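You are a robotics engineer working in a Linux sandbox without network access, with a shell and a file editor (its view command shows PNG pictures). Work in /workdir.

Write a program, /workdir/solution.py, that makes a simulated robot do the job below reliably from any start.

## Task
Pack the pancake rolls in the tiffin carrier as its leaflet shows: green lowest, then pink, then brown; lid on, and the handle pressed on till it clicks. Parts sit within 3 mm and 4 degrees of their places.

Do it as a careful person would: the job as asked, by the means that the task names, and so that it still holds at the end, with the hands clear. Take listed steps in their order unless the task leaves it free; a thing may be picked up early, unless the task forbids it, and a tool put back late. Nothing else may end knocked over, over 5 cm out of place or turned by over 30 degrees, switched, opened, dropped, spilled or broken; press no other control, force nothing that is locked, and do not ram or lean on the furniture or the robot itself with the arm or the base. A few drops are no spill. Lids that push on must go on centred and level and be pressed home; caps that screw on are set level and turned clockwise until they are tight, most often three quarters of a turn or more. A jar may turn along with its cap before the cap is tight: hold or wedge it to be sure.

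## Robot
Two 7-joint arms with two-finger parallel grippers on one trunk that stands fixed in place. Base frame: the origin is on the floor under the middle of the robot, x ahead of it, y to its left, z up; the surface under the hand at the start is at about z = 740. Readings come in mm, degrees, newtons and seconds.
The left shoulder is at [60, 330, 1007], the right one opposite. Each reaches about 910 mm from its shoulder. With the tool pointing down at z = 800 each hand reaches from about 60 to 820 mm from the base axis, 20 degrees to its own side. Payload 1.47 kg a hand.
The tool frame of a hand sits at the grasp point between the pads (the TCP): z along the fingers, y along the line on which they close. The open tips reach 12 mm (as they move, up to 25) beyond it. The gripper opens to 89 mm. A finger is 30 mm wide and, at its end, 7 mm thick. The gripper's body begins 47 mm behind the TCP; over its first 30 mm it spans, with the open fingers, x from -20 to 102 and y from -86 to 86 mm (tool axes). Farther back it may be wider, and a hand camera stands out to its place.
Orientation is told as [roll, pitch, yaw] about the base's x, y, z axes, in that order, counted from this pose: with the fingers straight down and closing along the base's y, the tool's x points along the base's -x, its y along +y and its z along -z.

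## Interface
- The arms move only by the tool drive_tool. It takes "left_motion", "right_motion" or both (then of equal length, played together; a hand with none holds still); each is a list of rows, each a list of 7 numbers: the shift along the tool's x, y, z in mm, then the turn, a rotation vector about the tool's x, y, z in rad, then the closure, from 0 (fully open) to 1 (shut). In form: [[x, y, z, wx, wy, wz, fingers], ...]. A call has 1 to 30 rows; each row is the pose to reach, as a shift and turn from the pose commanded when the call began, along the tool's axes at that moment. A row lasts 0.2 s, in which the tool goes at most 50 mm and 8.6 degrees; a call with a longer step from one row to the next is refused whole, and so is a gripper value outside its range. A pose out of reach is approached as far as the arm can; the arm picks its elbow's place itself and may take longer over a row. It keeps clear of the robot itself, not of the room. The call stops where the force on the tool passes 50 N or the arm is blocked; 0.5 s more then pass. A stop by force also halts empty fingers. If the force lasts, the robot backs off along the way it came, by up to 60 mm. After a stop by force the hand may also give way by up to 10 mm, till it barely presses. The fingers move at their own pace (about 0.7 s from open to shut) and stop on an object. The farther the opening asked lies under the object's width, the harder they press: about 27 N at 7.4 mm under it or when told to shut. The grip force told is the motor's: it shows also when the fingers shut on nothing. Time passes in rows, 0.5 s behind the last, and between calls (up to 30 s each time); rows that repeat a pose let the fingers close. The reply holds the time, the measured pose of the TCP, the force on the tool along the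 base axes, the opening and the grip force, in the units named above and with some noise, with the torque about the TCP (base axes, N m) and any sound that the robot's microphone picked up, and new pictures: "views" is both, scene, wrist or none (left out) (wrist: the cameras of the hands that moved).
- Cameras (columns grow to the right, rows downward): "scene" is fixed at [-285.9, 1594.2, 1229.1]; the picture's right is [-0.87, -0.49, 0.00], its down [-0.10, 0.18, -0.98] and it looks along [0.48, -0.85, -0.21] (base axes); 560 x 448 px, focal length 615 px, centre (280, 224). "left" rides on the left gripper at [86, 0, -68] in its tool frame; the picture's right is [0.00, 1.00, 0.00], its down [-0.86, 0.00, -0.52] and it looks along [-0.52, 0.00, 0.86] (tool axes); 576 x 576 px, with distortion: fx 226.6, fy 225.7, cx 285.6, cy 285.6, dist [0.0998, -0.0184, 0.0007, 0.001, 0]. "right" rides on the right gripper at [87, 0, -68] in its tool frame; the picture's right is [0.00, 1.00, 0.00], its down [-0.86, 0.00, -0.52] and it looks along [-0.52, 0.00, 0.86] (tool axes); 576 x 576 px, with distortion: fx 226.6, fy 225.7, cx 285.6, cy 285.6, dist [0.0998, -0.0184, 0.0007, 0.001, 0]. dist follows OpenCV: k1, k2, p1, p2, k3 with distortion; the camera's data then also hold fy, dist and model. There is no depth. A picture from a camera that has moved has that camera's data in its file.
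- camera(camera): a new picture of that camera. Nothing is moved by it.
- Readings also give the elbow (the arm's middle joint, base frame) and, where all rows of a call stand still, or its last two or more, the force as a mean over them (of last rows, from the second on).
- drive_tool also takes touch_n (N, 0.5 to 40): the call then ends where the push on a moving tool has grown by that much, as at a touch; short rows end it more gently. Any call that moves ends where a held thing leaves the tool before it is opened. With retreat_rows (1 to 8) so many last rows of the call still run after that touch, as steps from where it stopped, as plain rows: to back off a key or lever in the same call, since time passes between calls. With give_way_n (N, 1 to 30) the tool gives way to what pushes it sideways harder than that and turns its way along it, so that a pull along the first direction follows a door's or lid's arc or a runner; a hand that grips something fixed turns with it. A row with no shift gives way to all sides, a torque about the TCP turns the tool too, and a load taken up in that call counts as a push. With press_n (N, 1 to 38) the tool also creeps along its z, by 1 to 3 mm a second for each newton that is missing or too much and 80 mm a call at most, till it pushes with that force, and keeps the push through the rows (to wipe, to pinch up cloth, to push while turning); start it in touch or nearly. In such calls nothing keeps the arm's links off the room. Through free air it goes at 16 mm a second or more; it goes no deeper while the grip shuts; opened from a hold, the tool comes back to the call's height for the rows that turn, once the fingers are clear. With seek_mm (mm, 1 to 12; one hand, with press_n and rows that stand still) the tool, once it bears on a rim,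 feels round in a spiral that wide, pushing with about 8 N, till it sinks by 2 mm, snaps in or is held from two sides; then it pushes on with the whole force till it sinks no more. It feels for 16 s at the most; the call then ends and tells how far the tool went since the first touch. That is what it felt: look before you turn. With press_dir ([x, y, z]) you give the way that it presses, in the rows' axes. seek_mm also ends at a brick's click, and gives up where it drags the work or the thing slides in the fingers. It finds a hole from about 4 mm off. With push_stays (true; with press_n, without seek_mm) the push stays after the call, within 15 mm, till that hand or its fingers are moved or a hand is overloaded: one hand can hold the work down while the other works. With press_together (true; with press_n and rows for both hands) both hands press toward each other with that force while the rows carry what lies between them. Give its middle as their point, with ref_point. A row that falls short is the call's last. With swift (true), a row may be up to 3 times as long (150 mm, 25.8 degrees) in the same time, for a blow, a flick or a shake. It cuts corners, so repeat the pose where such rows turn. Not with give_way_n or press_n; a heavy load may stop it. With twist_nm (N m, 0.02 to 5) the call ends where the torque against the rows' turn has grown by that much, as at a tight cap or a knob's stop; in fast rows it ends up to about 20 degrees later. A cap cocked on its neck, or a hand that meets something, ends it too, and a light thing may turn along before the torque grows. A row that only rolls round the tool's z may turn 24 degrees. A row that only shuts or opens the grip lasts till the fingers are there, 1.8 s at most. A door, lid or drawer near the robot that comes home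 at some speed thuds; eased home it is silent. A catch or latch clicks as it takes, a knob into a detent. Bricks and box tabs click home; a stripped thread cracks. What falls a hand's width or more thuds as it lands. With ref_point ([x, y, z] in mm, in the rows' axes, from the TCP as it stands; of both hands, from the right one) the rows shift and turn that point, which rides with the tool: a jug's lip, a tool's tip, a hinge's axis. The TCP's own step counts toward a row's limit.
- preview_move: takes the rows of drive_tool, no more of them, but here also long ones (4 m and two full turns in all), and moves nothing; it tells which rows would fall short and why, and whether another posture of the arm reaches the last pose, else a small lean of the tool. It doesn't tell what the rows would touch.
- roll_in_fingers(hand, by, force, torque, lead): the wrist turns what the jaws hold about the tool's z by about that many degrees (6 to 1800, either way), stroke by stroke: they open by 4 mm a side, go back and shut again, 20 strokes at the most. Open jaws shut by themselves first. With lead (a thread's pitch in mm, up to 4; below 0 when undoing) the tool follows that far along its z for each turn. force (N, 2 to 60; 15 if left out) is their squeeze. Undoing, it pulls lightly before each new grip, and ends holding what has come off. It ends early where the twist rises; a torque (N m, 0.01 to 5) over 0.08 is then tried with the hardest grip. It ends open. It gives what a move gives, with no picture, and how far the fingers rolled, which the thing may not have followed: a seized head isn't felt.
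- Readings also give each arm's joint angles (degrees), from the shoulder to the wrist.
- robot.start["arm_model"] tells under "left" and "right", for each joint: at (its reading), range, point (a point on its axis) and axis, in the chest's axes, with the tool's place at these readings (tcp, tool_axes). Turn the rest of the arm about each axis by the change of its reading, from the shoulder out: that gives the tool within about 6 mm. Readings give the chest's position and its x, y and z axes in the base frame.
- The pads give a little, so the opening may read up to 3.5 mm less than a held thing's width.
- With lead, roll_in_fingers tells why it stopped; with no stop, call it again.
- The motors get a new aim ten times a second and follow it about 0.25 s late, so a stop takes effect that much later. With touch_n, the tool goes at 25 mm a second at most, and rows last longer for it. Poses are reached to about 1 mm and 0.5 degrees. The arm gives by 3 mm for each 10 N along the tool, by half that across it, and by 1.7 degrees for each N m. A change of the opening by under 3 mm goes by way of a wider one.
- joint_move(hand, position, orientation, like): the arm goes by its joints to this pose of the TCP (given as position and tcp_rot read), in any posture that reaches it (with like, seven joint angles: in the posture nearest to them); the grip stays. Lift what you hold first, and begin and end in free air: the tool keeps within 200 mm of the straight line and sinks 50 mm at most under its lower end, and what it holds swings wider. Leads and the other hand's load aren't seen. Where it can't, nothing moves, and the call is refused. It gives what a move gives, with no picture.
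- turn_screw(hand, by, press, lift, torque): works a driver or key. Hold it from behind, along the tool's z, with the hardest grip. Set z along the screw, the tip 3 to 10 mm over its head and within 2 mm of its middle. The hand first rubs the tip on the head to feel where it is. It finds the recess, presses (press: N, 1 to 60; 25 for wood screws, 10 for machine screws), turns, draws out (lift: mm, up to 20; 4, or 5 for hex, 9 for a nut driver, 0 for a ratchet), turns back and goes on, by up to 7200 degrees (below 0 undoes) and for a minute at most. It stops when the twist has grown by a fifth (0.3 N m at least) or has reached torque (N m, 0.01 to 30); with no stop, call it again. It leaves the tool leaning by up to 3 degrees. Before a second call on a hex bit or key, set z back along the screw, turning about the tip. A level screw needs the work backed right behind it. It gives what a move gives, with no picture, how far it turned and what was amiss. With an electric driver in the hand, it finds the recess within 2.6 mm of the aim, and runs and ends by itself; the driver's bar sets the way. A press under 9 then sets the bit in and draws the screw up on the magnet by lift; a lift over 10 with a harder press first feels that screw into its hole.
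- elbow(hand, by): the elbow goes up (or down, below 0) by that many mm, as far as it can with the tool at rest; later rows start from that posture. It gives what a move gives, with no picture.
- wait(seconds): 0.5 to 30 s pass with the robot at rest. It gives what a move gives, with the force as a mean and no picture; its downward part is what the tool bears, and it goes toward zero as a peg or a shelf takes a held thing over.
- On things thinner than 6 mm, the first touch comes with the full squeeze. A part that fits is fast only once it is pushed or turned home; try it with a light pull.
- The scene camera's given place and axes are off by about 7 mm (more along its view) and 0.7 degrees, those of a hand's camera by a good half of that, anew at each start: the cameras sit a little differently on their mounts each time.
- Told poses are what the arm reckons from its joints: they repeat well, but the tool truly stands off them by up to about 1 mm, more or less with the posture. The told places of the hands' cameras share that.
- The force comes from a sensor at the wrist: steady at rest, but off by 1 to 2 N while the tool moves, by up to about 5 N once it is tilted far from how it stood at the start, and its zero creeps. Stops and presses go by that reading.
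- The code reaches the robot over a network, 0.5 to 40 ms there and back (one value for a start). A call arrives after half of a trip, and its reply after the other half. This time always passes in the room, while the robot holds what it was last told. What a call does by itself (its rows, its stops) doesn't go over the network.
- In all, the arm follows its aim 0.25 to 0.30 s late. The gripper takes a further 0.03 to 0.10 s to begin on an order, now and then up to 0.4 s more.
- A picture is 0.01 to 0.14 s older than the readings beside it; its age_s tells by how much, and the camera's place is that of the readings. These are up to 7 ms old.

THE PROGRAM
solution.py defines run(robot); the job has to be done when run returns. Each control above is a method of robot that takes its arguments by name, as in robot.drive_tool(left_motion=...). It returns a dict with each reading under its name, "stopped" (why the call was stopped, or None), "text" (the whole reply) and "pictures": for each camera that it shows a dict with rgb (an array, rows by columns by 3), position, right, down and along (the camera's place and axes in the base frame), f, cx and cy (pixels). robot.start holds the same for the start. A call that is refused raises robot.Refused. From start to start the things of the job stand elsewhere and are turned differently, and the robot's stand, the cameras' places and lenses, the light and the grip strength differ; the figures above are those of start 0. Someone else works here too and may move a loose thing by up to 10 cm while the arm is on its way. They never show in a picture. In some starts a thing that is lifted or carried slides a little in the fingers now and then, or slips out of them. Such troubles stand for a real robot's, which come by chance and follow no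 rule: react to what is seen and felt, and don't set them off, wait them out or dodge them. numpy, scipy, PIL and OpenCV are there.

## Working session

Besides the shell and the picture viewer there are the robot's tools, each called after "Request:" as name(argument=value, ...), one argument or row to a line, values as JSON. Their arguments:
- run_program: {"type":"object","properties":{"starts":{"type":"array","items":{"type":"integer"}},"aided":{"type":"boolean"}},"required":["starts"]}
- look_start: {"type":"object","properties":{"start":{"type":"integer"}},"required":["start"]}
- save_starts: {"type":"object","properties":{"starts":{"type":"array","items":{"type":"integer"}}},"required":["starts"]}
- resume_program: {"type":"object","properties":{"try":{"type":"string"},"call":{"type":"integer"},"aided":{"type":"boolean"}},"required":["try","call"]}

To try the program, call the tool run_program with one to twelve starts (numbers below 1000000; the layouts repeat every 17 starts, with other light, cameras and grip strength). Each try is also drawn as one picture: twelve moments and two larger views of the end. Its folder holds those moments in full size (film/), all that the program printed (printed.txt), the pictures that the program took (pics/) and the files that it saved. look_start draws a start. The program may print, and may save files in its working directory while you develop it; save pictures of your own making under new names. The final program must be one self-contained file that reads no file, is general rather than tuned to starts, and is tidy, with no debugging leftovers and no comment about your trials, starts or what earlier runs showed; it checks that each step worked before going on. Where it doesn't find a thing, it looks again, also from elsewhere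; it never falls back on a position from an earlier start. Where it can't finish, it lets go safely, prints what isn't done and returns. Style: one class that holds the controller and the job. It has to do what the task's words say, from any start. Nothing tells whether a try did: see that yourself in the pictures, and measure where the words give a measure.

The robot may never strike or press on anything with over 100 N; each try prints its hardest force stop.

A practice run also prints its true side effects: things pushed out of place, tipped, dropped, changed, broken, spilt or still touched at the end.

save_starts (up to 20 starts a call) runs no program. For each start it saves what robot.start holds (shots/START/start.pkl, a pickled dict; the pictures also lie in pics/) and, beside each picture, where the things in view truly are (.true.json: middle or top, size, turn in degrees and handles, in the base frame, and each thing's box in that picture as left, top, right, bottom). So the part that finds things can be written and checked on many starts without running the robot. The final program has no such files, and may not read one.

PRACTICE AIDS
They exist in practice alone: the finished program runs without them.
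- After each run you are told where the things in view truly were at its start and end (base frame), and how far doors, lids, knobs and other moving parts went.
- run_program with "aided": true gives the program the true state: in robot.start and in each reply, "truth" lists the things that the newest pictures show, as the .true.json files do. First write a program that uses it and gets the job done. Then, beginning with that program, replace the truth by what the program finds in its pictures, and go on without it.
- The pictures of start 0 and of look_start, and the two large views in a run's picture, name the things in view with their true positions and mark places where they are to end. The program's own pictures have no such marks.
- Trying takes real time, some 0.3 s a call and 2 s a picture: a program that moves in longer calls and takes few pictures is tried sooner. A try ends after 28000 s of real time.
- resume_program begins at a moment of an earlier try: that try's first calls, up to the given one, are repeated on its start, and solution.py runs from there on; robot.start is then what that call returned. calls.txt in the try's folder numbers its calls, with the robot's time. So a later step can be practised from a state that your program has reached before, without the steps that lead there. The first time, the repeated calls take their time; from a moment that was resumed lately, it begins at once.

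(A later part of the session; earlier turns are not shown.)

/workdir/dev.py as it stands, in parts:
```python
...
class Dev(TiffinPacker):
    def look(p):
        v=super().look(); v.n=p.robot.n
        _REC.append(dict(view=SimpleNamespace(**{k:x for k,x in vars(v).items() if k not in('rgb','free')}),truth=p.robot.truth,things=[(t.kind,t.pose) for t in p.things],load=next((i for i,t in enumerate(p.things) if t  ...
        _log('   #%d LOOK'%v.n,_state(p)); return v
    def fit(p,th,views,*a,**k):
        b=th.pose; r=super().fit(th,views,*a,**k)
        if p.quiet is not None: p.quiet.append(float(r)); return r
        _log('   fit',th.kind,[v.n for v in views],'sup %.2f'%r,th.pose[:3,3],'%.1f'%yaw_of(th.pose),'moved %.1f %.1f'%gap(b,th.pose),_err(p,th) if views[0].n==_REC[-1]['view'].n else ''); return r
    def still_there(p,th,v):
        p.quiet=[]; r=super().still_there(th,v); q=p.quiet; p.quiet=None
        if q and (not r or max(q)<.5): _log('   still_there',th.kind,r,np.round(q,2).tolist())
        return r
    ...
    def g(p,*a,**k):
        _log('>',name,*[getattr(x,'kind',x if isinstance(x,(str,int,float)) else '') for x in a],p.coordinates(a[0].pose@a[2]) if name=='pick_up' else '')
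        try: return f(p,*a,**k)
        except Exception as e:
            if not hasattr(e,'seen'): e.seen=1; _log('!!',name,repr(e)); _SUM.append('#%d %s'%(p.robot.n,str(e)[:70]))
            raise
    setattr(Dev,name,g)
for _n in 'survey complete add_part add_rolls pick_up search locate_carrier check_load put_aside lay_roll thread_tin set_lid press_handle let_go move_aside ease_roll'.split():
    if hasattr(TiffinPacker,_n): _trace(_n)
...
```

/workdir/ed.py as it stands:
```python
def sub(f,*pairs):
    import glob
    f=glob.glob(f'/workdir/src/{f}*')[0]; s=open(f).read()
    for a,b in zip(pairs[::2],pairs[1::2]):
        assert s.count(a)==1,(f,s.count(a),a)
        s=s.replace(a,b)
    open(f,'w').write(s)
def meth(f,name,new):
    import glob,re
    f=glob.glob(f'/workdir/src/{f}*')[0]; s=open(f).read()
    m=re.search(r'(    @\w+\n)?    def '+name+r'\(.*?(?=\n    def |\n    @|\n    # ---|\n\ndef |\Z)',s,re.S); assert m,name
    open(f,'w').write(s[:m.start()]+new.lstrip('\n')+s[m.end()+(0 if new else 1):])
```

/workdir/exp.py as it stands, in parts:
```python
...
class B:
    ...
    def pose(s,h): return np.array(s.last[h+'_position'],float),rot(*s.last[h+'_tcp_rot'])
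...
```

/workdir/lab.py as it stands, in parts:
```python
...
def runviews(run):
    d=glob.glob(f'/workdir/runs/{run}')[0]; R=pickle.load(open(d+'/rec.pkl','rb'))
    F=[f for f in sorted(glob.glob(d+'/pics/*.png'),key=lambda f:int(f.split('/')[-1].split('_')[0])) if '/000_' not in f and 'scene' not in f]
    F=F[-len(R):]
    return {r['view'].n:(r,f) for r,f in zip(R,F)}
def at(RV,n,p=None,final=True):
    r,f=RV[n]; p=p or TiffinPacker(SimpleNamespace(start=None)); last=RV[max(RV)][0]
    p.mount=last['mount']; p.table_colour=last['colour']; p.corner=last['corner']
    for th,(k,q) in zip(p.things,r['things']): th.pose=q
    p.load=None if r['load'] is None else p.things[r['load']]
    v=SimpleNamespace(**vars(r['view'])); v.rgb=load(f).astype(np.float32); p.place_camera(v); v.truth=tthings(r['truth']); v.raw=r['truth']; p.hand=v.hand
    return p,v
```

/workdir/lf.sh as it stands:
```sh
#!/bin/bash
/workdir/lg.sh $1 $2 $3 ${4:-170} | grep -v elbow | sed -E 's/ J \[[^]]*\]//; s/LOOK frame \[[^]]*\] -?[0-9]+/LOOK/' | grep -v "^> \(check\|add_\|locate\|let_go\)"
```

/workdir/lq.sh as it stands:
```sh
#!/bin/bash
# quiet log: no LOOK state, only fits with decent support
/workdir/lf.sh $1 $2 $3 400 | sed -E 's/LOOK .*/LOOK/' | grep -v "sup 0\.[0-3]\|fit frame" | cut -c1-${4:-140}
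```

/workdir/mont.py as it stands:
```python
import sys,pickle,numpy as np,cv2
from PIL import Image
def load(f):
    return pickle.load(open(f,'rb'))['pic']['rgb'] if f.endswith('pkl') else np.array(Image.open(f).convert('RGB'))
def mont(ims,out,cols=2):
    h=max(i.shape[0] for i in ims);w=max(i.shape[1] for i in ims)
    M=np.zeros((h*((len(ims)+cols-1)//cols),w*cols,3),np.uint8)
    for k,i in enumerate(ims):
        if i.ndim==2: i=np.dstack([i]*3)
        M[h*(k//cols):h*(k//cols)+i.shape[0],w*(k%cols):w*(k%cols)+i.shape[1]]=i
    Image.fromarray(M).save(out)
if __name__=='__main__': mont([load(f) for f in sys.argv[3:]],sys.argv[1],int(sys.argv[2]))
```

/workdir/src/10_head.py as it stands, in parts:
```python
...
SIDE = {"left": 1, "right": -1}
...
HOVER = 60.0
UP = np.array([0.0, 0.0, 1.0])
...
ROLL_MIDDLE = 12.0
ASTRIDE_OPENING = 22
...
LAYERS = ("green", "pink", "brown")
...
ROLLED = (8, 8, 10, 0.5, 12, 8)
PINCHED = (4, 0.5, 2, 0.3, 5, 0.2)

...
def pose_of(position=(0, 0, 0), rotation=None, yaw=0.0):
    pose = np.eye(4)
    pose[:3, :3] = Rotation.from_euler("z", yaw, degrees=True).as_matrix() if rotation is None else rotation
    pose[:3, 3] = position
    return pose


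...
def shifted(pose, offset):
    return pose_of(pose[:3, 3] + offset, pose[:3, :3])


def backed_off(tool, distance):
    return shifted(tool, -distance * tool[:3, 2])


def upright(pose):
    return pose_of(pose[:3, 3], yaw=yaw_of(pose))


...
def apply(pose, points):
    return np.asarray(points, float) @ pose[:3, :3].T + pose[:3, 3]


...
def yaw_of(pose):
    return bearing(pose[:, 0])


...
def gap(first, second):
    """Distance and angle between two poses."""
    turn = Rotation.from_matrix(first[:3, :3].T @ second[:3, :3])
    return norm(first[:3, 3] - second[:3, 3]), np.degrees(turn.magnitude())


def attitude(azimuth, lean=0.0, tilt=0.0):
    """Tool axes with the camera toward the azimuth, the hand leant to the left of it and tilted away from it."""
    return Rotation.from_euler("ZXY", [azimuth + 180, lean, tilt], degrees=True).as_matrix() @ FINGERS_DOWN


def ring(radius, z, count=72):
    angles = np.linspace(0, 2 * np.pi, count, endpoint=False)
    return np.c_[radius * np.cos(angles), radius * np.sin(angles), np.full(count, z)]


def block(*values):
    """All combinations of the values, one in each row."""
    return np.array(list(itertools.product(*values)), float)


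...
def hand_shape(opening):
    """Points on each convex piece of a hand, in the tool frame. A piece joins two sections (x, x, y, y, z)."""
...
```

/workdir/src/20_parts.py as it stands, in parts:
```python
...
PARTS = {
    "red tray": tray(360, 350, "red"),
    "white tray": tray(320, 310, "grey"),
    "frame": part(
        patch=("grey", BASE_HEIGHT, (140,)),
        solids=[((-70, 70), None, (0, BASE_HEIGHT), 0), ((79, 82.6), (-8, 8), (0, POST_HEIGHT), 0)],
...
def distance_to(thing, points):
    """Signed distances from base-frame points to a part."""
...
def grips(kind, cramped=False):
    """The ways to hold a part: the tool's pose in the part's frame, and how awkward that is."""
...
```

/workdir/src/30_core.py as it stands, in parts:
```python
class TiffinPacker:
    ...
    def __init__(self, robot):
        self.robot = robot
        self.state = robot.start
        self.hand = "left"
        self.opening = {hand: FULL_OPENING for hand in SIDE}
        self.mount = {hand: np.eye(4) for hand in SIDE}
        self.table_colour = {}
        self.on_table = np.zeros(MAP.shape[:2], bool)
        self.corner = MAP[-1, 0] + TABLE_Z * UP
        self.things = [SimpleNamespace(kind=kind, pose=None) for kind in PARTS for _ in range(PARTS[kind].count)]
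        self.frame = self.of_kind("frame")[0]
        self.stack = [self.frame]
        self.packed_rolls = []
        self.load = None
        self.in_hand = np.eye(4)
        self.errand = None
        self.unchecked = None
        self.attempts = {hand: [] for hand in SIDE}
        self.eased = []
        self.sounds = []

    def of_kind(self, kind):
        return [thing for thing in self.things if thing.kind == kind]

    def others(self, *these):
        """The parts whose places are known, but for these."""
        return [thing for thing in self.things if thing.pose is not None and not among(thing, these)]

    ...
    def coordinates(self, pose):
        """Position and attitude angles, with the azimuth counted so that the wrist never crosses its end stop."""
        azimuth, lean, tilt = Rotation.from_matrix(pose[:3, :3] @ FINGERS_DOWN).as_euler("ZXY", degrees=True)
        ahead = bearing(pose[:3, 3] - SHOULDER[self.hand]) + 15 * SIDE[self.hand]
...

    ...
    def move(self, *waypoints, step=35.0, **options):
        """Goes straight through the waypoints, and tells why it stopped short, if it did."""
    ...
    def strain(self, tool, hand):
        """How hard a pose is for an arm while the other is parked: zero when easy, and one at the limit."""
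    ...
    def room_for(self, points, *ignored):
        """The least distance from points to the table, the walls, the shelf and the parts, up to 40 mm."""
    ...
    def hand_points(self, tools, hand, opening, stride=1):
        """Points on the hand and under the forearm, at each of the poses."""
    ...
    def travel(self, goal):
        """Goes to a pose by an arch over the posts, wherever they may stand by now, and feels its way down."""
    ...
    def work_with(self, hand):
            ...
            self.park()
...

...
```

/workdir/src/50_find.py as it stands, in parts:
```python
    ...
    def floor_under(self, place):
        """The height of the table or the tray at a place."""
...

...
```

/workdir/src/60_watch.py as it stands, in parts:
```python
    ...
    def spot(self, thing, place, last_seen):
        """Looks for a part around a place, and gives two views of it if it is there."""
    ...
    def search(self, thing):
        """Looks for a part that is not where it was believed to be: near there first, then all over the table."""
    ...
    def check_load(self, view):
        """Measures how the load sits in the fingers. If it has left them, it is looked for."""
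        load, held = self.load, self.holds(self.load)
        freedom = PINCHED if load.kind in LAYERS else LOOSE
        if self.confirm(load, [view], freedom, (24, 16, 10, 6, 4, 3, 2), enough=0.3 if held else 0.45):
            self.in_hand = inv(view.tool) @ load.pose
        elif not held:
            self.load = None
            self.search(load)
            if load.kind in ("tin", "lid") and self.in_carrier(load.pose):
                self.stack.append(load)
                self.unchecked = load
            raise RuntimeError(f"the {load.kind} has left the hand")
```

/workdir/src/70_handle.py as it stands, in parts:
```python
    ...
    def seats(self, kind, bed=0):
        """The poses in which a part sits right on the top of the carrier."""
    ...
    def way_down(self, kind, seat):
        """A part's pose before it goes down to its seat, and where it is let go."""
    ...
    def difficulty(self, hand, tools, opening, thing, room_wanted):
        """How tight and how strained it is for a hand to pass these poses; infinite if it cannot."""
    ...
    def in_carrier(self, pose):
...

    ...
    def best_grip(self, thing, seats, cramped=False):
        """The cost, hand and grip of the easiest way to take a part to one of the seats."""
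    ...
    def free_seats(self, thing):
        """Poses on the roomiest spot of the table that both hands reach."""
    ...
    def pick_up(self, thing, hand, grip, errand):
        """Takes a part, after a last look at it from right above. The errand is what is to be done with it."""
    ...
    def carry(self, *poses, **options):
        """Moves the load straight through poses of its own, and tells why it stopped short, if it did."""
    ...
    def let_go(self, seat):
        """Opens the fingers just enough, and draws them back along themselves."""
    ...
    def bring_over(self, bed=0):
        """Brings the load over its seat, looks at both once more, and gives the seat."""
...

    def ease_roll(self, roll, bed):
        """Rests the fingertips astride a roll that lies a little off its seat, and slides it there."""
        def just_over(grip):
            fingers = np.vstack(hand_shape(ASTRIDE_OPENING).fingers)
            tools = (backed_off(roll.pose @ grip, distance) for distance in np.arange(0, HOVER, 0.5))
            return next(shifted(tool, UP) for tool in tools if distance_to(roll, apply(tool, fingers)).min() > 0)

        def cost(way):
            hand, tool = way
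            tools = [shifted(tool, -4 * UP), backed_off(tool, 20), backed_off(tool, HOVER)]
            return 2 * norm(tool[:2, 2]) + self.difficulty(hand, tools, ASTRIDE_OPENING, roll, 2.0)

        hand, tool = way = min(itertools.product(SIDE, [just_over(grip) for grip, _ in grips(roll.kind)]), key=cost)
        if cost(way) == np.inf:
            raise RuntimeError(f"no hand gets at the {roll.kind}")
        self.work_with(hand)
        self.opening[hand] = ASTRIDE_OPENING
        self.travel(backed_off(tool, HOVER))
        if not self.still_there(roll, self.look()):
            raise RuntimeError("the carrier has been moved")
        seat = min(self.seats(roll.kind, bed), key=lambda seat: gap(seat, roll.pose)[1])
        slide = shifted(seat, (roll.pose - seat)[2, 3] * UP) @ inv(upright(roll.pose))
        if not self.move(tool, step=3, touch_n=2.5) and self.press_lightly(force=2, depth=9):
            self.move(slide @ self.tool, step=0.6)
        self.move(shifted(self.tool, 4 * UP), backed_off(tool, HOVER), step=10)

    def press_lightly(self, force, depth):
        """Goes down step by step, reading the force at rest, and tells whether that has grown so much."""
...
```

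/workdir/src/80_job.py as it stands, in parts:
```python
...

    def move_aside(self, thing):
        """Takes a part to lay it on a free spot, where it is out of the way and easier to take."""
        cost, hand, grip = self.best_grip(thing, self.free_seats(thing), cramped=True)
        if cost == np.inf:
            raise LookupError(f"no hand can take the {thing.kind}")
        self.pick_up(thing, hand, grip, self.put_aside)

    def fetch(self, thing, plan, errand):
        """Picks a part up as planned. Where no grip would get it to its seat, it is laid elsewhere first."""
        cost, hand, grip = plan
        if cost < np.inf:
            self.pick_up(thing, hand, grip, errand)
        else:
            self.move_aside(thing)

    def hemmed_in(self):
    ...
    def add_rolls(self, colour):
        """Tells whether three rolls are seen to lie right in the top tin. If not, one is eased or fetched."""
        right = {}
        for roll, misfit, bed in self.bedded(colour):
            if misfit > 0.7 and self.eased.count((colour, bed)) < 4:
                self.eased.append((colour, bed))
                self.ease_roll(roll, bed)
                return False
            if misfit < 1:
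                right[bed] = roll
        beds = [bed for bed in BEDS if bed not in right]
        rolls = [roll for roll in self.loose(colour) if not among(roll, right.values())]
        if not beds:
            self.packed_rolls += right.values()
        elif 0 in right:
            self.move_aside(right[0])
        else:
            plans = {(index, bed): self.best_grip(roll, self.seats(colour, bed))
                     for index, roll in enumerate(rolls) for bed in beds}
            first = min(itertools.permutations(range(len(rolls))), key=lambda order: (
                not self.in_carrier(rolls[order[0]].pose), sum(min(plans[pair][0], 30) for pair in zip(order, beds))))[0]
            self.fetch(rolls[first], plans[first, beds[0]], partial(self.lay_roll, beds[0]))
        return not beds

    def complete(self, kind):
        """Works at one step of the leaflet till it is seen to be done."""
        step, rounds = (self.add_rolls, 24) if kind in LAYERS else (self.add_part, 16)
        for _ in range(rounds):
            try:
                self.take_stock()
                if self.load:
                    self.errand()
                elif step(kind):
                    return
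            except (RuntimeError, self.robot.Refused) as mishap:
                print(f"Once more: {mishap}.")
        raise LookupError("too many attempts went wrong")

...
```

```bash
cd /workdir && export OMP_NUM_THREADS=1 OPENBLAS_NUM_THREADS=1; ./lq.sh 031_start24 218 240 150; cat x2.py; python - <<'EOF'
from lab import *
for run,ns in (('031_start24',(224,240)),('031_start18',(255,270)),('031_start29',(418,430)),('031_start30',(732,745))):
    R=pickle.load(open(f'runs/{run}/rec.pkl','rb'))
    for a in R:
        if ns[0]<=a['view'].n<=ns[1]:
            for t in a['truth']:
                if 'roll' in t['name'] and t['tilt']>20: print(run,a['view'].n,a['load'],{k:v for k,v in t.items() if k!='box'})
EOF
python crop.py none pink 031_start24:232 2>&1 | tail -1; cat crop.py
```

```text
 #219 t429 r 7 {3} [772.7 -199.6 829.4] [-19.8 23.9 87.6] F [0.4 0.3 0.5] w 35.3 0.0 
 #220 LOOK
 fit pink [220] sup 0.88 [800.7 -225.3 756.4] -84.2 moved 0.9 0.0 err [-0.3 0.7 0.4] yaw -0.2 tilt 0.0/0
 #221 t432 r 14 {3} [793.1 -223.2 778] [-19.5 23.5 87.8] F [0.2 -0.1 0.8] w 35.3 0.0 
 #222 t434 r 2 [793 -223.3 778] [-19.4 23.5 87.8] F [0.3 0 0.2] w 25.1 1.8 
 #223 t436 r 6 [793.6 -223.7 827.9] [-19.7 23.8 87.3] F [0.6 -0.2 0.2] w 24.4 0.0 
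> lay_roll -1 
 #224 LOOK
 #225 t437 r 1 [793.4 -223.7 827.5] [-19.7 23.8 87.3] F [0.5 -0.2 0.2] w 24.4 0.1 ['stopped in row 1 (right hand): the held thing left the tool; the c
 #226 t437 r 1 [793.4 -223.7 827.6] [-19.7 23.8 87.3] F [0.5 -0.2 0.1] w 24.4 0.0 
 #227 t438 r 1 [793.4 -223.7 827.6] [-19.7 23.8 87.3] F [0.6 0 0] w 24.4 0.1 
> search pink 
 #228 t442 r 14 [758.3 -187.4 986.6] [0.3 20 138.1] F [0.6 0.1 0] w 24.4 0.1 
 #229 LOOK
 fit pink [229] sup 0.88 [806.1 -211.5 756.1] -86.6 moved 1.8 3.4 err [0.1 0.5 -1.9] yaw 0.4 tilt 0.0/39
 #231 t445 r 5 [673.6 -114 968.8] [0.2 20 138] F [0.3 -0.1 0.5] w 24.4 0.1 
 #232 LOOK
 fit pink [229, 232] sup 0.88 [805.9 -211.6 758.2] -86.8 moved 2.1 2.0 
!! check_load RuntimeError('the pink has left the hand')
 #233 t448 r 9 [601.3 120.1 967.2] [0.2 20 166.1] F [0.3 -0.2 0.5] w 24.4 0.0 
 #234 LOOK
 fit tin [234] sup 0.90 [657.5 108 789.7] -90.2 moved 1.6 0.3 err [-0.5 1 0.2] yaw -0.2 tilt 0.1/0
> pick_up pink right [671.8 -203.1 777.7 1.9 -15 25]
 #236 t456 r 4 [620.5 -16 966.5] [-6.4 22 170.1] F [0.4 0 0.7] w 36.3 0.1 
 #238 t459 r 4 [637 -151.2 965.7] [-13.1 23.6 173.2] F [-0.3 -0.2 0.5] w 36.3 0.0 
 #240 t461 r 3 [646.7 -218.1 964.4] [-16.5 24.2 175.1] F [-0.1 -0.2 0.4] w 36.3 0.1 

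def rd(p): return '%.1f/%.1f'%(p.reading('grip_width'),p.reading('grip_force'))
def mean_read(p,n=4):
    w=[];f=[]
    for _ in range(n): s=p.drive([p.tool]); w.append(p.reading('grip_width')); f.append(p.reading('grip_force'))
    return '%.1f/%.2f%s'%(np.mean(w),np.mean(f),'L' if s else '')
def extra_text(p): return [l[:200] for l in p.state['text'].splitlines() if not l.startswith(('left_','right_','left joints','right joints','chest','truth'))]
def go_to(p,roll,opening,bed=0):
    c,hand,grip=p.best_grip(roll,p.seats(roll.kind,bed))
    p.work_with(hand); p.opening[hand]=opening
    p.travel(backed_off(roll.pose@grip,HOVER)); p.recognise(roll,[p.look()],RESTING,WIDE_SEARCH,enough=.45); p.settle(roll)
    return roll.pose@grip
def true_of(p,roll):
    p.look(); c=[t for t in p.robot.truth if _N.get(t['name'])==roll.kind]
    t=min(c,key=lambda t:norm(t['centre']-p.tool[:3,3])); return 'in-tool %s tilt %s'%(apply(inv(p.tool),t['centre']),t['tilt'])
def truth_pose(p,roll):
    c=[t for t in p.robot.truth if _N.get(t['name'])==roll.kind]
    t=min(c,key=lambda t:norm(t['centre']-roll.pose[:3,3])); y=yaw_of(roll.pose)
    return pose_of(t['centre'],yaw=y+wrap(t['yaw']-y,180)),t['tilt']
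def before(p):
    rolls=p.of_kind('green')+p.of_kind('pink')+p.of_kind('brown')
    V=[(54,24.2,1),(54,24.2,0),(54,23.6,-1),(46,24.2,0)]
    for i,(roll,(pre,a,bed)) in enumerate(zip(rolls,V)):
        tool=go_to(p,roll,36,bed); p.move(backed_off(tool,35),tool,step=5,touch_n=3); o=[]
        for k in range(11):
            p.opening[p.hand]=pre; L0=p.drive([shifted(tool,1.5*UP)]*2)
            p.opening[p.hand]=a; t=p.state['time']; L=p.drive([shifted(p.tool,-1.5*UP)]); r='%s%s(%.1f)'%(rd(p),'L'*bool(L),p.state['time']-t)
            L2=p.drive([shifted(tool,z*UP) for z in (1,3,4,3,1,0)])
            o.append('%s>%s%s'%(r,rd(p),'M'*bool(L2)))
        _log('@',pre,a,p.coordinates(tool)[4:],*o)
        p.set_opening(36); p.move(backed_off(tool,50))
    raise LookupError('x')
031_start24 224 12 {'name': 'pink pancake roll', 'centre': [806.0, -212.0, 758.0], 'size': [75.0, 27.0, 24.0], 'yaw': 93.0, 'tilt': 39, 'foot_top_z': [740.0, 776.0]}
031_start24 229 None {'name': 'pink pancake roll', 'centre': [806.0, -212.0, 758.0], 'size': [75.0, 27.0, 24.0], 'yaw': 93.0, 'tilt': 39, 'foot_top_z': [740.0, 776.0]}
031_start24 232 None {'name': 'pink pancake roll', 'centre': [806.0, -212.0, 758.0], 'size': [75.0, 27.0, 24.0], 'yaw': 93.0, 'tilt': 39, 'foot_top_z': [740.0, 776.0]}
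031_start24 234 None {'name': 'pink pancake roll', 'centre': [806.0, -212.0, 758.0], 'size': [75.0, 27.0, 24.0], 'yaw': 93.0, 'tilt': 39, 'foot_top_z': [740.0, 776.0]}
031_start18 255 9 {'name': 'green pancake roll', 'centre': [681.0, 109.0, 762.0], 'size': [75.0, 27.0, 24.0], 'yaw': -173.0, 'tilt': 139, 'foot_top_z': [744.0, 780.0]}
031_start18 260 None {'name': 'green pancake roll', 'centre': [681.0, 109.0, 762.0], 'size': [75.0, 27.0, 24.0], 'yaw': -173.0, 'tilt': 139, 'foot_top_z': [744.0, 780.0]}
031_start18 262 None {'name': 'green pancake roll', 'centre': [681.0, 109.0, 762.0], 'size': [75.0, 27.0, 24.0], 'yaw': -173.0, 'tilt': 139, 'foot_top_z': [744.0, 780.0]}
031_start18 264 None {'name': 'green pancake roll', 'centre': [681.0, 109.0, 762.0], 'size': [75.0, 27.0, 24.0], 'yaw': -173.0, 'tilt': 139, 'foot_top_z': [744.0, 780.0]}
031_start18 266 None {'name': 'green pancake roll', 'centre': [681.0, 109.0, 762.0], 'size': [75.0, 27.0, 24.0], 'yaw': -173.0, 'tilt': 139, 'foot_top_z': [744.0, 780.0]}
031_start18 268 None {'name': 'green pancake roll', 'centre': [681.0, 109.0, 762.0], 'size': [75.0, 27.0, 24.0], 'yaw': -173.0, 'tilt': 139, 'foot_top_z': [744.0, 780.0]}
031_start29 418 17 {'name': 'brown pancake roll', 'centre': [430.0, -122.0, 754.0], 'size': [75.0, 27.0, 24.0], 'yaw': -81.0, 'tilt': 40, 'foot_top_z': [736.0, 772.0]}
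031_start29 422 17 {'name': 'brown pancake roll', 'centre': [430.0, -122.0, 754.0], 'size': [75.0, 27.0, 24.0], 'yaw': -81.0, 'tilt': 40, 'foot_top_z': [736.0, 772.0]}
031_start29 427 None {'name': 'brown pancake roll', 'centre': [430.0, -122.0, 754.0], 'size': [75.0, 27.0, 24.0], 'yaw': -81.0, 'tilt': 40, 'foot_top_z': [736.0, 772.0]}
031_start29 429 None {'name': 'brown pancake roll', 'centre': [430.0, -122.0, 754.0], 'size': [75.0, 27.0, 24.0], 'yaw': -81.0, 'tilt': 40, 'foot_top_z': [736.0, 772.0]}
031_start30 732 15 {'name': 'brown pancake roll', 'centre': [353.0, -178.0, 753.0], 'size': [75.0, 27.0, 24.0], 'yaw': 128.0, 'tilt': 80, 'foot_top_z': [738.0, 769.0]}
031_start30 738 None {'name': 'brown pancake roll', 'centre': [353.0, -178.0, 753.0], 'size': [75.0, 27.0, 24.0], 'yaw': 128.0, 'tilt': 80, 'foot_top_z': [738.0, 769.0]}
031_start30 740 None {'name': 'brown pancake roll', 'centre': [353.0, -178.0, 753.0], 'size': [75.0, 27.0, 24.0], 'yaw': 128.0, 'tilt': 80, 'foot_top_z': [738.0, 769.0]}
031_start30 743 None {'name': 'brown pancake roll', 'centre': [353.0, -178.0, 753.0], 'size': [75.0, 27.0, 24.0], 'yaw': 128.0, 'tilt': 80, 'foot_top_z': [738.0, 769.0]}
"""crop.py KINDS CENTREKIND run:n ... : zoomed crops round the top tin (or a kind), beliefs after the look."""
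from lab import *
ims=[]; K=sys.argv[1].split(',')
for a in sys.argv[3:]:
    run,n=a.split(':'); RV=runviews(run); n=int(n); p,v=at(RV,n); N=sorted(RV)
    if N[-1]>n:
        for th,(k,q) in zip(p.things,RV[N[N.index(n)+1]][0]['things']):
            if th is not p.load: th.pose=q
    c=max([t for t in p.others() if t.kind==sys.argv[2]],key=lambda t:t.pose[2,3])
    x,y=(project(v,apply(c.pose,[0,0,25]))*3).astype(int).clip(420,1728-420)
    ims.append(draw(p,v,[t for t in p.others() if t.kind in K],3)[y-420:y+420,x-420:x+420])
mont(ims,'/tmp/a.png',2)
```

```bash
cd /workdir && export OMP_NUM_THREADS=1 OPENBLAS_NUM_THREADS=1; python - <<'EOF'
from ed import *
sub('10','PINCHED = (4, 0.5, 2, 0.3, 5, 0.2)','PINCHED = (4, 0.5, 2, 0.3, 0.3, 0.2)')
sub('30','        self.unchecked = None\n','        self.unchecked = None\n        self.tumbled = None\n')
meth('70','lay_roll','''
    def lay_roll(self, bed, again=False):
        """Lowers a roll into a bed as far as the fingers fit. If that fails twice, it is taken anew."""
        seat = self.bring_over(bed)
        above, down = self.way_down(self.load.kind, seat)
        fingers = apply(down @ inv(self.in_hand), hand_shape(round(PARTS[self.load.kind].openings[3])).points)
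        fingers = fingers[fingers[:, 2] < seat[2, 3] + 11]
        sink = next((sink for sink in np.arange(9.5, 0, -0.5)
                     if distance_to(self.stack[-1], fingers - sink * UP).min(initial=9) > 0.4), 0)
        down = shifted(down, -sink * UP)
        if self.carry(above, down, step=4, touch_n=2) and gap(self.load.pose, down)[0] > 4:
            self.carry(above, step=10)
            self.errand = self.put_aside if again else partial(self.lay_roll, bed, again=True)
            raise RuntimeError("the roll met something on its way into the tin")
        self.let_go(seat)
''')
meth('70','ease_roll','''
    def slide_roll(self, roll, goal, cramped=False):
        """Rests the fingertips astride a roll, and slides it to a pose nearby."""
        def just_over(grip):
            fingers = np.vstack(hand_shape(ASTRIDE_OPENING).fingers[:4])
            tools = (backed_off(roll.pose @ grip, distance) for distance in np.arange(0, HOVER, 0.5))
            return next(shifted(tool, UP) for tool in tools if distance_to(roll, apply(tool, fingers)).min() > 0)

        def cost(way):
            hand, tool = way
            tools = [shifted(tool, -4 * UP), backed_off(tool, 20), backed_off(tool, HOVER), slide @ tool]
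            return 2 * norm(tool[:2, 2]) + self.difficulty(hand, tools, ASTRIDE_OPENING, roll, 2.0)

        slide = shifted(goal, (roll.pose - goal)[2, 3] * UP) @ inv(upright(roll.pose))
        ways = itertools.product(SIDE, [just_over(grip) for grip, _ in grips(roll.kind, cramped)])
        hand, tool = way = min(ways, key=cost)
        if cost(way) == np.inf:
            raise RuntimeError(f"no hand gets at the {roll.kind}")
        self.work_with(hand)
        self.opening[hand] = ASTRIDE_OPENING
        self.travel(backed_off(tool, HOVER))
        if not self.still_there(roll, self.look()):
            raise RuntimeError(f"the {roll.kind} has been moved")
        if not self.move(tool, step=3, touch_n=2.5) and self.press_lightly(force=2, depth=9):
            self.move(slide @ self.tool, step=0.6, touch_n=4)
        self.move(shifted(self.tool, 4 * UP), backed_off(tool, HOVER), step=10)

    def lay_flat(self, roll):
        """Strokes over a fallen roll just above the height of a flat one, which turns it onto a broad side."""
        def stroke(side, azimuth, lean):
            axes = attitude(yaw_of(roll.pose) + azimuth, lean)
            tips = np.vstack(hand_shape(0).fingers[:2]) @ axes.T
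            lowest = tips[tips[:, 2] < tips[:, 2].min() + 0.1].mean(axis=0)
            return [pose_of(apply(upright(roll.pose), [0, across * side, height - ROLL_MIDDLE]) - lowest, axes)
                    for across, height in ((-36, 0), (-36, HOVER), (0, 24), (36, 4))]

        def cost(way):
            return 2 * norm(way[1][0][:2, 2]) + self.difficulty(*way, 0, roll, 2.0)

        strokes = [stroke(*way) for way in block((1, -1), (90, -90), (0, 25, -25))]
        hand, (beside, above, _, beyond) = way = min(itertools.product(SIDE, strokes), key=cost)
        if cost(way) == np.inf:
            self.move_aside(roll)
            return
        self.work_with(hand)
        self.opening[hand] = 0
        self.travel(above)
        if self.still_there(roll, self.look()):
            self.tumbled = None
            step_up = self.floor_under(roll.pose[:3, 3]) - self.floor_under(beside[:3, 3])
            if not self.move(shifted(beside, (3 - step_up) * UP), step=5, touch_n=3) and self.press_lightly(1, 9):
                start = shifted(self.tool, (step_up + 2 * ROLL_MIDDLE + 1) * UP)
                self.move(start, start, shifted(start, (beyond - beside)[:3, 3] * [1, 1, 0]), step=3, touch_n=5)
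            self.move(shifted(self.tool, 30 * UP), step=10)
        self.search(roll)
''')
sub('60','''                self.unchecked = load
''','''                self.unchecked = load
            if load.kind in LAYERS:
                self.tumbled = load
''')
meth('80','move_aside','''
    def move_aside(self, thing):
        """Takes a part to lay it on a free spot. A roll with no room for the fingers is slid clear first."""
        cost, hand, grip = self.best_grip(thing, self.free_seats(thing), cramped=True)
        if cost < np.inf:
            self.pick_up(thing, hand, grip, self.put_aside)
        elif thing.kind in LAYERS:
            flanks = apply(thing.pose, block((-30, 0, 30), (-12, 12), [5]))
            shift = max(ring(12, 0, 16), key=lambda shift: sum(self.room_for(flanks + shift * n, thing) for n in (1, 2)))
            with suppress(RuntimeError):
                self.slide_roll(thing, shifted(upright(thing.pose), 2 * shift), cramped=True)
            self.search(thing)
        else:
            raise LookupError(f"no hand can take the {thing.kind}")
''')
sub('80','''                self.ease_roll(roll, bed)
''','''                self.slide_roll(roll, min(self.seats(colour, bed), key=lambda seat: gap(seat, roll.pose)[1]))
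''','''                    self.errand()
''','''                    self.errand()
                elif self.tumbled:
                    self.lay_flat(self.tumbled)
''')
s=open('dev.py').read().replace('move_aside ease_roll','move_aside slide_roll lay_flat'); open('dev.py','w').write(s)
EOF
python - <<'EOF'
from lab import *
import time
RV=runviews('031_start28'); p,v=at(RV,223)
p.stack+= [t for t in p.of_kind('tin') if p.in_carrier(t.pose)]
roll=min(p.of_kind('green'),key=lambda t:norm(t.pose[:2,3]-[568,-6]))
p.work_with=lambda h:setattr(p,'hand',h)
def tr(g): print('travel',p.hand,p.coordinates(g)); raise RuntimeError
p.travel=tr; p.search=lambda t:None
s0=p.slide_roll
def sl(r,g,**k): print(r.pose[:3,3],g[:3,3]); s0(r,g,**k)
p.slide_roll=sl
t=time.time(); p.lay_flat(roll); print(time.time()-t)
EOF
```

```text
[568.7   -6.26 752.  ] [546.53 -15.44 752.  ]
13.458375692367554
```

```bash
cd /workdir && export OMP_NUM_THREADS=1 OPENBLAS_NUM_THREADS=1; python - <<'EOF'
from lab import *
RV=runviews('031_start28'); p,v=at(RV,223)
p.stack+= [t for t in p.of_kind('tin') if p.in_carrier(t.pose)]
roll=min(p.of_kind('green'),key=lambda t:norm(t.pose[:2,3]-[568,-6]))
for levels in (0,2):
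  p.things+=[SimpleNamespace(kind='tin',pose=shifted(p.stack[-1].pose,45*(l+1)*UP)) for l in range(levels)]
  for op in (22,14,0):
    fingers=np.vstack(hand_shape(op).fingers[:4]); out=[]
    for az,lean,tilt,off in block((0,180),(-40,-25,-10,0,10,25,40),(-20,0,20),(-22,0,22)):
        g=roll.pose@pose_of([off,0,0],attitude(az,lean,tilt))
        tool=next(shifted(t,UP) for t in (backed_off(g,d) for d in np.arange(20,60,.5)) if distance_to(roll,apply(t,fingers)).min()>0)
        for h in SIDE:
            c=p.difficulty(h,[shifted(tool,-4*UP),backed_off(tool,20),backed_off(tool,HOVER)],op,roll,2.)
            if c<np.inf: out.append((round(c,1),h[0],int(az),int(lean),int(tilt),int(off)))
    print(levels,op,len(out),*['%s %s %d %d %d %d|'%o for o in sorted(out,key=lambda o:o[0]+abs(o[3])/15+abs(o[4])/15)[:6]])
EOF
```

```text
0 22 15 0.4 r 0 -40 0 22| 0.6 r 0 -40 0 -22| 0.6 r 0 -40 0 0| 0.3 r 0 -40 -20 0| 0.4 r 0 -40 -20 -22| 0.5 l 0 -40 20 -22|
0 14 24 0.7 r 0 -25 0 0| 0.8 r 0 -25 0 -22| 1.0 l 0 -25 0 -22| 1.0 l 0 -25 0 0| 0.1 r 0 -40 0 -22| 0.1 r 0 -40 0 0|
0 0 37 0.9 l 0 -10 0 -22| 0.9 r 0 -10 0 -22| 0.0 r 0 -25 0 -22| 0.3 l 0 -25 0 -22| 0.3 r 0 -25 0 0| 1.3 r 180 10 0 -22|
2 22 10 0.4 r 0 -40 0 22| 0.6 r 0 -40 0 -22| 0.6 r 0 -40 0 0| 0.3 r 0 -40 -20 0| 0.4 r 0 -40 -20 -22| 0.5 l 0 -40 20 -22|
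2 14 15 0.1 r 0 -40 0 -22| 0.1 r 0 -40 0 0| 0.1 r 0 -40 0 22| 0.0 r 0 -40 -20 -22| 0.0 r 0 -40 -20 0| 0.3 l 0 -40 20 -22|
2 0 22 0.8 r 0 -25 0 22| 0.0 r 0 -40 0 0| 0.0 r 0 -40 0 22| 0.1 r 0 -40 0 -22| 1.1 l 0 -25 0 22| 0.2 r 0 -25 -20 22|
```

```bash
cd /workdir && export OMP_NUM_THREADS=1 OPENBLAS_NUM_THREADS=1; python - <<'EOF'
from ed import *
meth('70','slide_roll','''
    def ease_roll(self, roll, bed):
        """Rests the fingertips astride a roll that lies a little off its seat, and slides it there."""
        def just_over(grip):
            fingers = np.vstack(hand_shape(ASTRIDE_OPENING).fingers)
            tools = (backed_off(roll.pose @ grip, distance) for distance in np.arange(0, HOVER, 0.5))
            return next(shifted(tool, UP) for tool in tools if distance_to(roll, apply(tool, fingers)).min() > 0)

        def cost(way):
            hand, tool = way
            tools = [shifted(tool, -4 * UP), backed_off(tool, 20), backed_off(tool, HOVER)]
            return 2 * norm(tool[:2, 2]) + self.difficulty(hand, tools, ASTRIDE_OPENING, roll, 2.0)

        hand, tool = way = min(itertools.product(SIDE, [just_over(grip) for grip, _ in grips(roll.kind)]), key=cost)
        if cost(way) == np.inf:
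            raise RuntimeError(f"no hand gets at the {roll.kind}")
        self.work_with(hand)
        self.opening[hand] = ASTRIDE_OPENING
        self.travel(backed_off(tool, HOVER))
        if not self.still_there(roll, self.look()):
            raise RuntimeError("the carrier has been moved")
        seat = min(self.seats(roll.kind, bed), key=lambda seat: gap(seat, roll.pose)[1])
        slide = shifted(seat, (roll.pose - seat)[2, 3] * UP) @ inv(upright(roll.pose))
        if not self.move(tool, step=3, touch_n=2.5) and self.press_lightly(force=2, depth=9):
            self.move(slide @ self.tool, step=0.6)
        self.move(shifted(self.tool, 4 * UP), backed_off(tool, HOVER), step=10)
''')
meth('70','lay_flat','''
    def stroke(self, roll, start, end, travel, height, tilts=(0,)):
        """Draws the shut fingertips past a roll at a height over the floor, and tells whether there is room for that.

        The way from start to end, and the travel of the roll, are given in the roll's frame and may be reversed.
        """
        def plan(hand, sign, azimuth, lean, tilt):
            axes = attitude(yaw_of(roll.pose) + azimuth, lean, tilt)
            tips = np.vstack(hand_shape(0).fingers[:2]) @ axes.T
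            lowest = np.r_[tips.mean(axis=0)[:2], tips[:, 2].min()]
            first, last = (pose_of(apply(ground, np.r_[at, 0] * sign) - lowest, axes) for at in (start, end))
            tools = [first, shifted(first, HOVER * UP), *np.linspace(first, last, 4) + pose_of(height * UP) - np.eye(4)]
            rooms = [self.room_for(apply(ground, core + np.r_[travel, 0] * sign * share), roll) for share in (0.5, 1)]
            cost = 2 * norm(axes[:2, 2]) + self.difficulty(hand, tools, 0, roll, 2.0) if min(rooms) > 10 else np.inf
            return cost, hand, first, last

        ground = pose_of(np.r_[roll.pose[:2, 3], self.floor_under(roll.pose[:3, 3])], yaw=yaw_of(roll.pose))
        core = block(range(-24, 25, 8), [0], [ROLL_MIDDLE])
        plans = [plan(hand, *way) for hand in SIDE for way in block((1, -1), (90, -90), (0, 25, -25), tilts)]
        cost, hand, first, last = min(plans, key=lambda plan: plan[0])
        if cost == np.inf:
            return False
        self.work_with(hand)
        self.opening[hand] = 0
        self.travel(shifted(first, HOVER * UP))
        if not self.still_there(roll, self.look()):
            self.search(roll)
            raise RuntimeError(f"the {roll.kind} has been moved")
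        drop = ground[2, 3] - self.floor_under(first[:3, 3])
        if not self.move(shifted(first, (3 - drop) * UP), step=5, touch_n=3) and self.press_lightly(force=1, depth=9):
            raised = shifted(self.tool, (drop + height) * UP)
            self.move(raised, step=10)
            self.move(shifted(raised, (last - first)[:3, 3]), step=3, touch_n=5)
        self.move(shifted(self.tool, 30 * UP), step=10)
        self.search(roll)
        return True
''')
meth('80','move_aside','''
    def move_aside(self, thing):
        """Takes a part to lay it on a free spot. A roll with no room for the fingers is pushed clear lengthwise."""
        cost, hand, grip = self.best_grip(thing, self.free_seats(thing), cramped=True)
        if cost < np.inf:
            self.pick_up(thing, hand, grip, self.put_aside)
        elif thing.kind not in LAYERS or not self.stroke(thing, (-56, 0), (0, 0), (44, 0), 4, tilts=(0, 20, -20, 40)):
            raise LookupError(f"no hand can take the {thing.kind}")

    def lay_flat(self):
        """Strokes across a fallen roll just over the height of a flat one, which turns it onto a broad side."""
        if self.stroke(self.tumbled, (0, -36), (0, 40), (0, 30), 2 * ROLL_MIDDLE + 1):
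            self.tumbled = None
        else:
            self.move_aside(self.tumbled)
''')
sub('80','''                self.slide_roll(roll, min(self.seats(colour, bed), key=lambda seat: gap(seat, roll.pose)[1]))
''','''                self.ease_roll(roll, bed)
''','self.lay_flat(self.tumbled)','self.lay_flat()')
s=open('dev.py').read().replace('slide_roll lay_flat','ease_roll lay_flat stroke'); open('dev.py','w').write(s)
EOF
python - <<'EOF'
from lab import *
import time
for run,n,k,xy in (('031_start28',223,'green',[568,-6]),('031_start24',234,'pink',[806,-212]),('031_start29',429,'brown',[430,-122]),('031_start30',743,'brown',[353,-178]),('031_start18',264,'green',[681,109])):
    RV=runviews(run); p,v=at(RV,n)
    p.stack+= sorted([t for t in p.of_kind('tin') if p.in_carrier(t.pose)],key=lambda t:t.pose[2,3])
    roll=min(p.of_kind(k),key=lambda t:norm(t.pose[:2,3]-xy))
    p.work_with=lambda h:setattr(p,'hand',h)
    def tr(g): print('travel',p.hand,p.opening[p.hand],p.coordinates(g)); raise KeyError
    p.travel=tr; p.tumbled=roll
    t=time.time()
    try: p.lay_flat()
    except KeyError: pass
    print(run,roll.pose[:3,3],time.time()-t)
EOF
```

```text
Traceback (most recent call last):
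  File "<stdin>", line 11, in <module>
  File "<string>", line 1380, in lay_flat
  File "<string>", line 1373, in move_aside
LookupError: no hand can take the green
```

```bash
cd /workdir && export OMP_NUM_THREADS=1 OPENBLAS_NUM_THREADS=1; python - <<'EOF'
from lab import *
RV=runviews('031_start28'); p,v=at(RV,223); self=p
p.stack+= [t for t in p.of_kind('tin') if p.in_carrier(t.pose)]
roll=min(p.of_kind('green'),key=lambda t:norm(t.pose[:2,3]-[568,-6]))
ground = pose_of(np.r_[roll.pose[:2, 3], self.floor_under(roll.pose[:3, 3])], yaw=yaw_of(roll.pose))
print(apply(inv(ground),p.frame.pose[:3,3]),apply(inv(ground),apply(p.frame.pose,[80.8,0,0])))
core = block(range(-24, 25, 8), [0], [ROLL_MIDDLE])
for s in range(-44,45,11): print(s,round(p.room_for(apply(ground,core+[s,0,0]),roll),1),end=' | ')
print()
for az,lean,tilt in block((90,-90),(0,25,-25),(0,20,-20,40)):
    axes = attitude(yaw_of(roll.pose) + az, lean, tilt)
    tips = np.vstack(hand_shape(0).fingers[:2]) @ axes.T
    lowest = np.r_[tips.mean(axis=0)[:2], tips[:, 2].min()]
    T=[pose_of(apply(ground,[x,0,4])-lowest,axes) for x in (-56,-37,-19,0,19,37,56)]
    print(az,lean,tilt,[round(min(p.strain(T[3],h) for h in SIDE),1)],np.round([p.room_for(p.hand_points([t],'right',0),roll) for t in T],1))
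EOF
```

```text
[-15.08  83.57   1.17] [-65.47 146.73   1.18]
-44 7.8 | -33 12.0 | -22 12.0 | -11 12.0 | 0 12.0 | 11 12.0 | 22 12.0 | 33 12.0 | 44 10.7 | 
90.0 0.0 0.0 [0.0] [ 1.  -1.3 -1.4 -1.3 -0.9 -0.8 -0.3]
90.0 0.0 20.0 [0.0] [-0.4 -0.2 -1.5 -1.4  3.1  0.1  0.3]
90.0 0.0 -20.0 [0.0] [-1.5 -1.5 -1.7 -1.7 -1.8 -1.8 -1.5]
90.0 0.0 40.0 [np.float64(0.2)] [-1.3  2.8  1.3  1.7  0.  -0.4  0.5]
90.0 25.0 0.0 [np.float64(0.0)] [-2.4 -1.4 -1.5 -1.4 -1.5 -1.5 -1. ]
90.0 25.0 20.0 [np.float64(0.8)] [-3.8  0.6 -1.5 -1.3  2.4  0.5  1.3]
90.0 25.0 -20.0 [0.0] [ 0.3 -1.5 -1.4 -1.5 -1.6 -1.7 -1.8]
90.0 25.0 40.0 [np.float64(0.7)] [-3.7  3.8  1.3  1.4  4.   3.2  1.8]
90.0 -25.0 0.0 [0.0] [-1.5 -1.5 -1.5 -1.4 -0.9 -1.4  0.2]
90.0 -25.0 20.0 [0.0] [ 3.  -0.7 -1.5 -1.   1.5  2.  -0.1]
90.0 -25.0 -20.0 [np.float64(1.4)] [-1.5 -1.4 -1.8 -1.8 -1.7 -1.8 -0.5]
90.0 -25.0 40.0 [0.0] [ 1.7  0.1 -0.7  2.2  3.1  4.  -0.2]
-90.0 0.0 0.0 [np.float64(0.2)] [ 1.  -1.3 -1.7 -1.3 -0.9 -0.8 -0.7]
-90.0 0.0 20.0 [np.float64(0.4)] [-1.5 -1.5 -1.6 -1.8 -1.8 -1.7 -1.5]
-90.0 0.0 -20.0 [np.float64(0.1)] [-0.4 -0.2 -1.5 -1.4  0.  -0.7  0.3]
-90.0 0.0 40.0 [np.float64(0.6)] [-1.5 -1.5 -1.4 -1.5 -1.5 -1.5 -1. ]
-90.0 25.0 0.0 [np.float64(0.7)] [-1.6 -1.5 -1.5 -1.4 -1.5 -1.2 -1.3]
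-90.0 25.0 20.0 [np.float64(1.4)] [-1.5 -1.6 -1.8 -1.8 -1.7 -1.8 -1.4]
-90.0 25.0 -20.0 [np.float64(0.4)] [ 3.  -0.7 -1.5 -1.   1.5  2.  -0.1]
-90.0 25.0 40.0 [np.float64(1.5)] [-1.5 -1.5 -1.5 -1.5 -1.7 -1.7  0.2]
-90.0 -25.0 0.0 [np.float64(0.7)] [-2.4 -1.4 -1.5 -1.4 -1.4 -1.5 -1.8]
-90.0 -25.0 20.0 [np.float64(1.0)] [ 0.3 -1.5 -1.4 -1.5 -1.6 -1.7 -1.8]
-90.0 -25.0 -20.0 [np.float64(0.8)] [-3.8  0.6 -1.5 -1.3  2.4  0.5  1.3]
-90.0 -25.0 40.0 [np.float64(1.2)] [-1.3 -1.5 -1.5 -1.5 -1.4 -1.7 -1.5]
```

```bash
cd /workdir && export OMP_NUM_THREADS=1 OPENBLAS_NUM_THREADS=1; python - <<'EOF'
from ed import *
sub('70','height, tilts=(0,)):','height, attitudes):','''for way in block((1, -1), (90, -90), (0, 25, -25), tilts)]''','''for way in block((1, -1), *attitudes)]''',
'''        The way from start to end, and the travel of the roll, are given in the roll's frame and may be reversed.
''','''        The fingertips' way and the roll's travel are in the roll's frame, and may be reversed. The attitudes are the
        azimuths, leans and tilts to choose from.
''')
meth('80','move_aside','''
    def move_aside(self, thing):
        """Takes a part to lay it on a free spot. A roll with no room for the fingers is pushed clear lengthwise."""
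        cost, hand, grip = self.best_grip(thing, self.free_seats(thing), cramped=True)
        attitudes = (0, 90, 180, 270), (0, 15, -15, 30, -30), (0, 20, -20, 35)
        if cost < np.inf:
            self.pick_up(thing, hand, grip, self.put_aside)
        elif thing.kind not in LAYERS or not self.stroke(thing, (-62, 0), (-10, 0), (38, 0), 4, attitudes):
            raise LookupError(f"no hand can take the {thing.kind}")
''')
sub('80','(0, 30), 2 * ROLL_MIDDLE + 1):','(0, 30), 2 * ROLL_MIDDLE + 1, ((90, 270), (0, 25, -25), [0])):')
EOF
cat > t12.py <<'EOF'
from lab import *
import time
for run,n,k,xy in (('031_start28',223,'green',[568,-6]),('031_start24',234,'pink',[806,-212]),('031_start29',429,'brown',[430,-122]),('031_start30',743,'brown',[353,-178]),('031_start18',264,'green',[681,109])):
    RV=runviews(run); p,v=at(RV,n)
    p.stack+= sorted([t for t in p.of_kind('tin') if p.in_carrier(t.pose)],key=lambda t:t.pose[2,3])
    roll=min(p.of_kind(k),key=lambda t:norm(t.pose[:2,3]-xy))
    p.work_with=lambda h:setattr(p,'hand',h)
    def tr(g): print('travel',p.hand,p.opening[p.hand],p.coordinates(g)); raise KeyError
    p.travel=tr; p.tumbled=roll
    t=time.time()
    try: p.lay_flat()
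    except KeyError: pass
    print(run,roll.pose[:3,3],time.time()-t)
EOF
python t12.py
```

```text
Traceback (most recent call last):
  File "/workdir/t12.py", line 11, in <module>
    try: p.lay_flat()
         ~~~~~~~~~~^^
  File "<string>", line 1382, in lay_flat
  File "<string>", line 1375, in move_aside
LookupError: no hand can take the green
```

```bash
cd /workdir && export OMP_NUM_THREADS=1 OPENBLAS_NUM_THREADS=1; python - <<'EOF'
from lab import *
RV=runviews('031_start28'); p,v=at(RV,223); self=p
p.stack+= [t for t in p.of_kind('tin') if p.in_carrier(t.pose)]
roll=min(p.of_kind('green'),key=lambda t:norm(t.pose[:2,3]-[568,-6]))
ground = pose_of(np.r_[roll.pose[:2, 3], self.floor_under(roll.pose[:3, 3])], yaw=yaw_of(roll.pose))
for t in p.others(roll):
    if gap(t.pose,roll.pose)[0]<230: print(t.kind,apply(inv(ground),t.pose[:3,3]))
for az,lean,tilt in block((0,180),(0,15,-15,30,-30),(0,20,-20)):
    axes = attitude(yaw_of(roll.pose) + az, lean, tilt)
    tips = np.vstack(hand_shape(0).fingers[:2]) @ axes.T
    lowest = np.r_[tips.mean(axis=0)[:2], tips[:, 2].min()]
    T=[pose_of(apply(ground,[x,0,4])-lowest,axes) for x in (-62,-45,-27,-10,10,27,45,62)]
    print(az,lean,tilt,'%.1f'%min(p.strain(T[3],h) for h in SIDE),*['%.1f%s'%min((distance_to(o,p.hand_points([t],'right',0)).min(),o.kind[:2]) for o in p.others(roll)) for t in T])
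EOF
```

```text
white tray [ 168.88 -137.76    0.87]
frame [-15.08  83.57   1.17]
tin [-14.82  83.57   5.83]
handle [171.56  63.67   3.61]
green [-42.81 116.31  21.86]
pink [-151.53  -79.05   12.25]
brown [-100.11  -32.16   12.  ]
brown [ 58.29 203.47  12.09]
0.0 0.0 0.0 0.0 -3.5br -1.5ti -1.3ti -1.4fr -0.9fr -1.5fr -1.4fr -0.7wh
0.0 0.0 20.0 0.0 -4.6br 2.9ti -1.0ti -1.4ti -1.3ti -0.9ti -1.5fr -1.8fr
0.0 0.0 -20.0 0.0 -2.0br -1.0ti -1.3ti -1.6fr -1.8fr -1.2fr -1.6fr -1.3wh
0.0 15.0 0.0 0.0 -2.9br -1.4ti -1.3ti -1.5ti -1.5ti -1.7fr -1.7fr -0.8fr
0.0 15.0 20.0 0.0 -3.7br -1.4ti -1.5fr -1.5ti -1.5ti -1.3fr -1.2ti -1.6fr
0.0 15.0 -20.0 0.7 -1.3ti -1.7fr -1.4ti -1.5ti -1.2ti -1.5fr -3.1ha -4.5ha
0.0 -15.0 0.0 0.0 -5.0br 4.6ti 1.7ti 1.6ti -1.2fr -1.7fr -1.1fr -0.9fr
0.0 -15.0 20.0 0.5 -5.9br 5.6br 2.6ti 1.0ti 1.8ti 0.3fr -0.8fr -1.6fr
0.0 -15.0 -20.0 0.0 -3.3br -1.0fr -1.3fr -1.3fr -1.6fr -1.0fr 6.5wh -1.8wh
0.0 30.0 0.0 0.0 -1.9br -1.5ti -1.4ti -1.4ti -1.3ti -1.8fr -1.8fr -1.8fr
0.0 30.0 20.0 0.0 -4.1br -1.5ti -1.5ti -1.5ti -1.7fr -1.6fr -1.8fr -1.6fr
0.0 30.0 -20.0 1.1 -1.4ti -1.5ti -1.5ti -1.5ti -1.4ti -1.7fr -5.2ha -5.7ha
0.0 -30.0 0.0 0.2 -5.9br 7.4br 5.3ti 5.2ti 6.5fr 4.6fr 5.4wh -3.1wh
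0.0 -30.0 20.0 0.6 -7.4br 3.5br 6.5ti 3.7ti 4.5ti 8.0fr 3.7fr 1.0wh
0.0 -30.0 -20.0 0.0 -4.3br 5.6ti 3.4ti 3.0fr 3.0fr 6.9fr 4.5wh -2.5wh
180.0 0.0 0.0 0.5 -3.5br -1.5ti -1.8fr -1.4fr -1.1fr -1.5fr -1.4fr -0.7wh
180.0 0.0 20.0 0.7 -2.0br -1.0ti -1.3ti -1.6fr -1.8fr -1.2fr 2.5fr -1.3wh
180.0 0.0 -20.0 0.1 -4.6br 2.9ti -1.0ti -1.4ti -1.3ti -1.4fr -1.5fr -1.8fr
180.0 15.0 0.0 0.8 -5.0br 4.6ti 1.7ti 1.6ti -1.2fr -1.7fr -1.2fr -0.9fr
180.0 15.0 20.0 1.0 -3.3br -1.8fr -1.5fr -1.2fr -1.7fr -0.3fr 4.7fr -1.8wh
180.0 15.0 -20.0 0.5 -5.9br 5.6br 2.6ti 1.0ti 1.8ti 4.1fr -1.6fr -1.7fr
180.0 -15.0 0.0 0.3 -2.9br -1.4ti -1.5fr -1.5fr -1.8fr -1.7fr -1.7fr -1.8fr
180.0 -15.0 20.0 0.7 -1.5fr -1.7fr -1.4ti -1.5ti -1.2ti -1.6fr 0.7ti -1.0wh
180.0 -15.0 -20.0 0.2 -3.7br -1.4ti -1.5ti -1.5ti -1.5ti -1.6fr -1.7fr -1.6fr
180.0 30.0 0.0 1.3 -5.9br 7.4br 5.3ti 5.2ti 6.7ti 4.6fr 5.4wh -3.1wh
180.0 30.0 20.0 1.4 -4.3br 5.6ti 3.4ti 1.6fr 3.0fr 6.9fr 4.5wh -2.5wh
180.0 30.0 -20.0 1.2 -7.4br 3.5br 6.5ti 3.7ti 4.5ti 8.0fr 3.7fr 1.0wh
180.0 -30.0 0.0 0.8 -1.9br -1.5ti -1.4ti -1.4ti -1.7fr -1.8fr -1.8fr -1.1fr
180.0 -30.0 20.0 1.2 -1.4ti -1.5ti -1.5ti -1.5fr -1.4ti -1.7fr -0.7fr -0.5wh
180.0 -30.0 -20.0 0.5 -4.1br -1.5ti -1.5ti -1.5ti -1.7fr -1.6fr -1.8fr -1.6fr
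```

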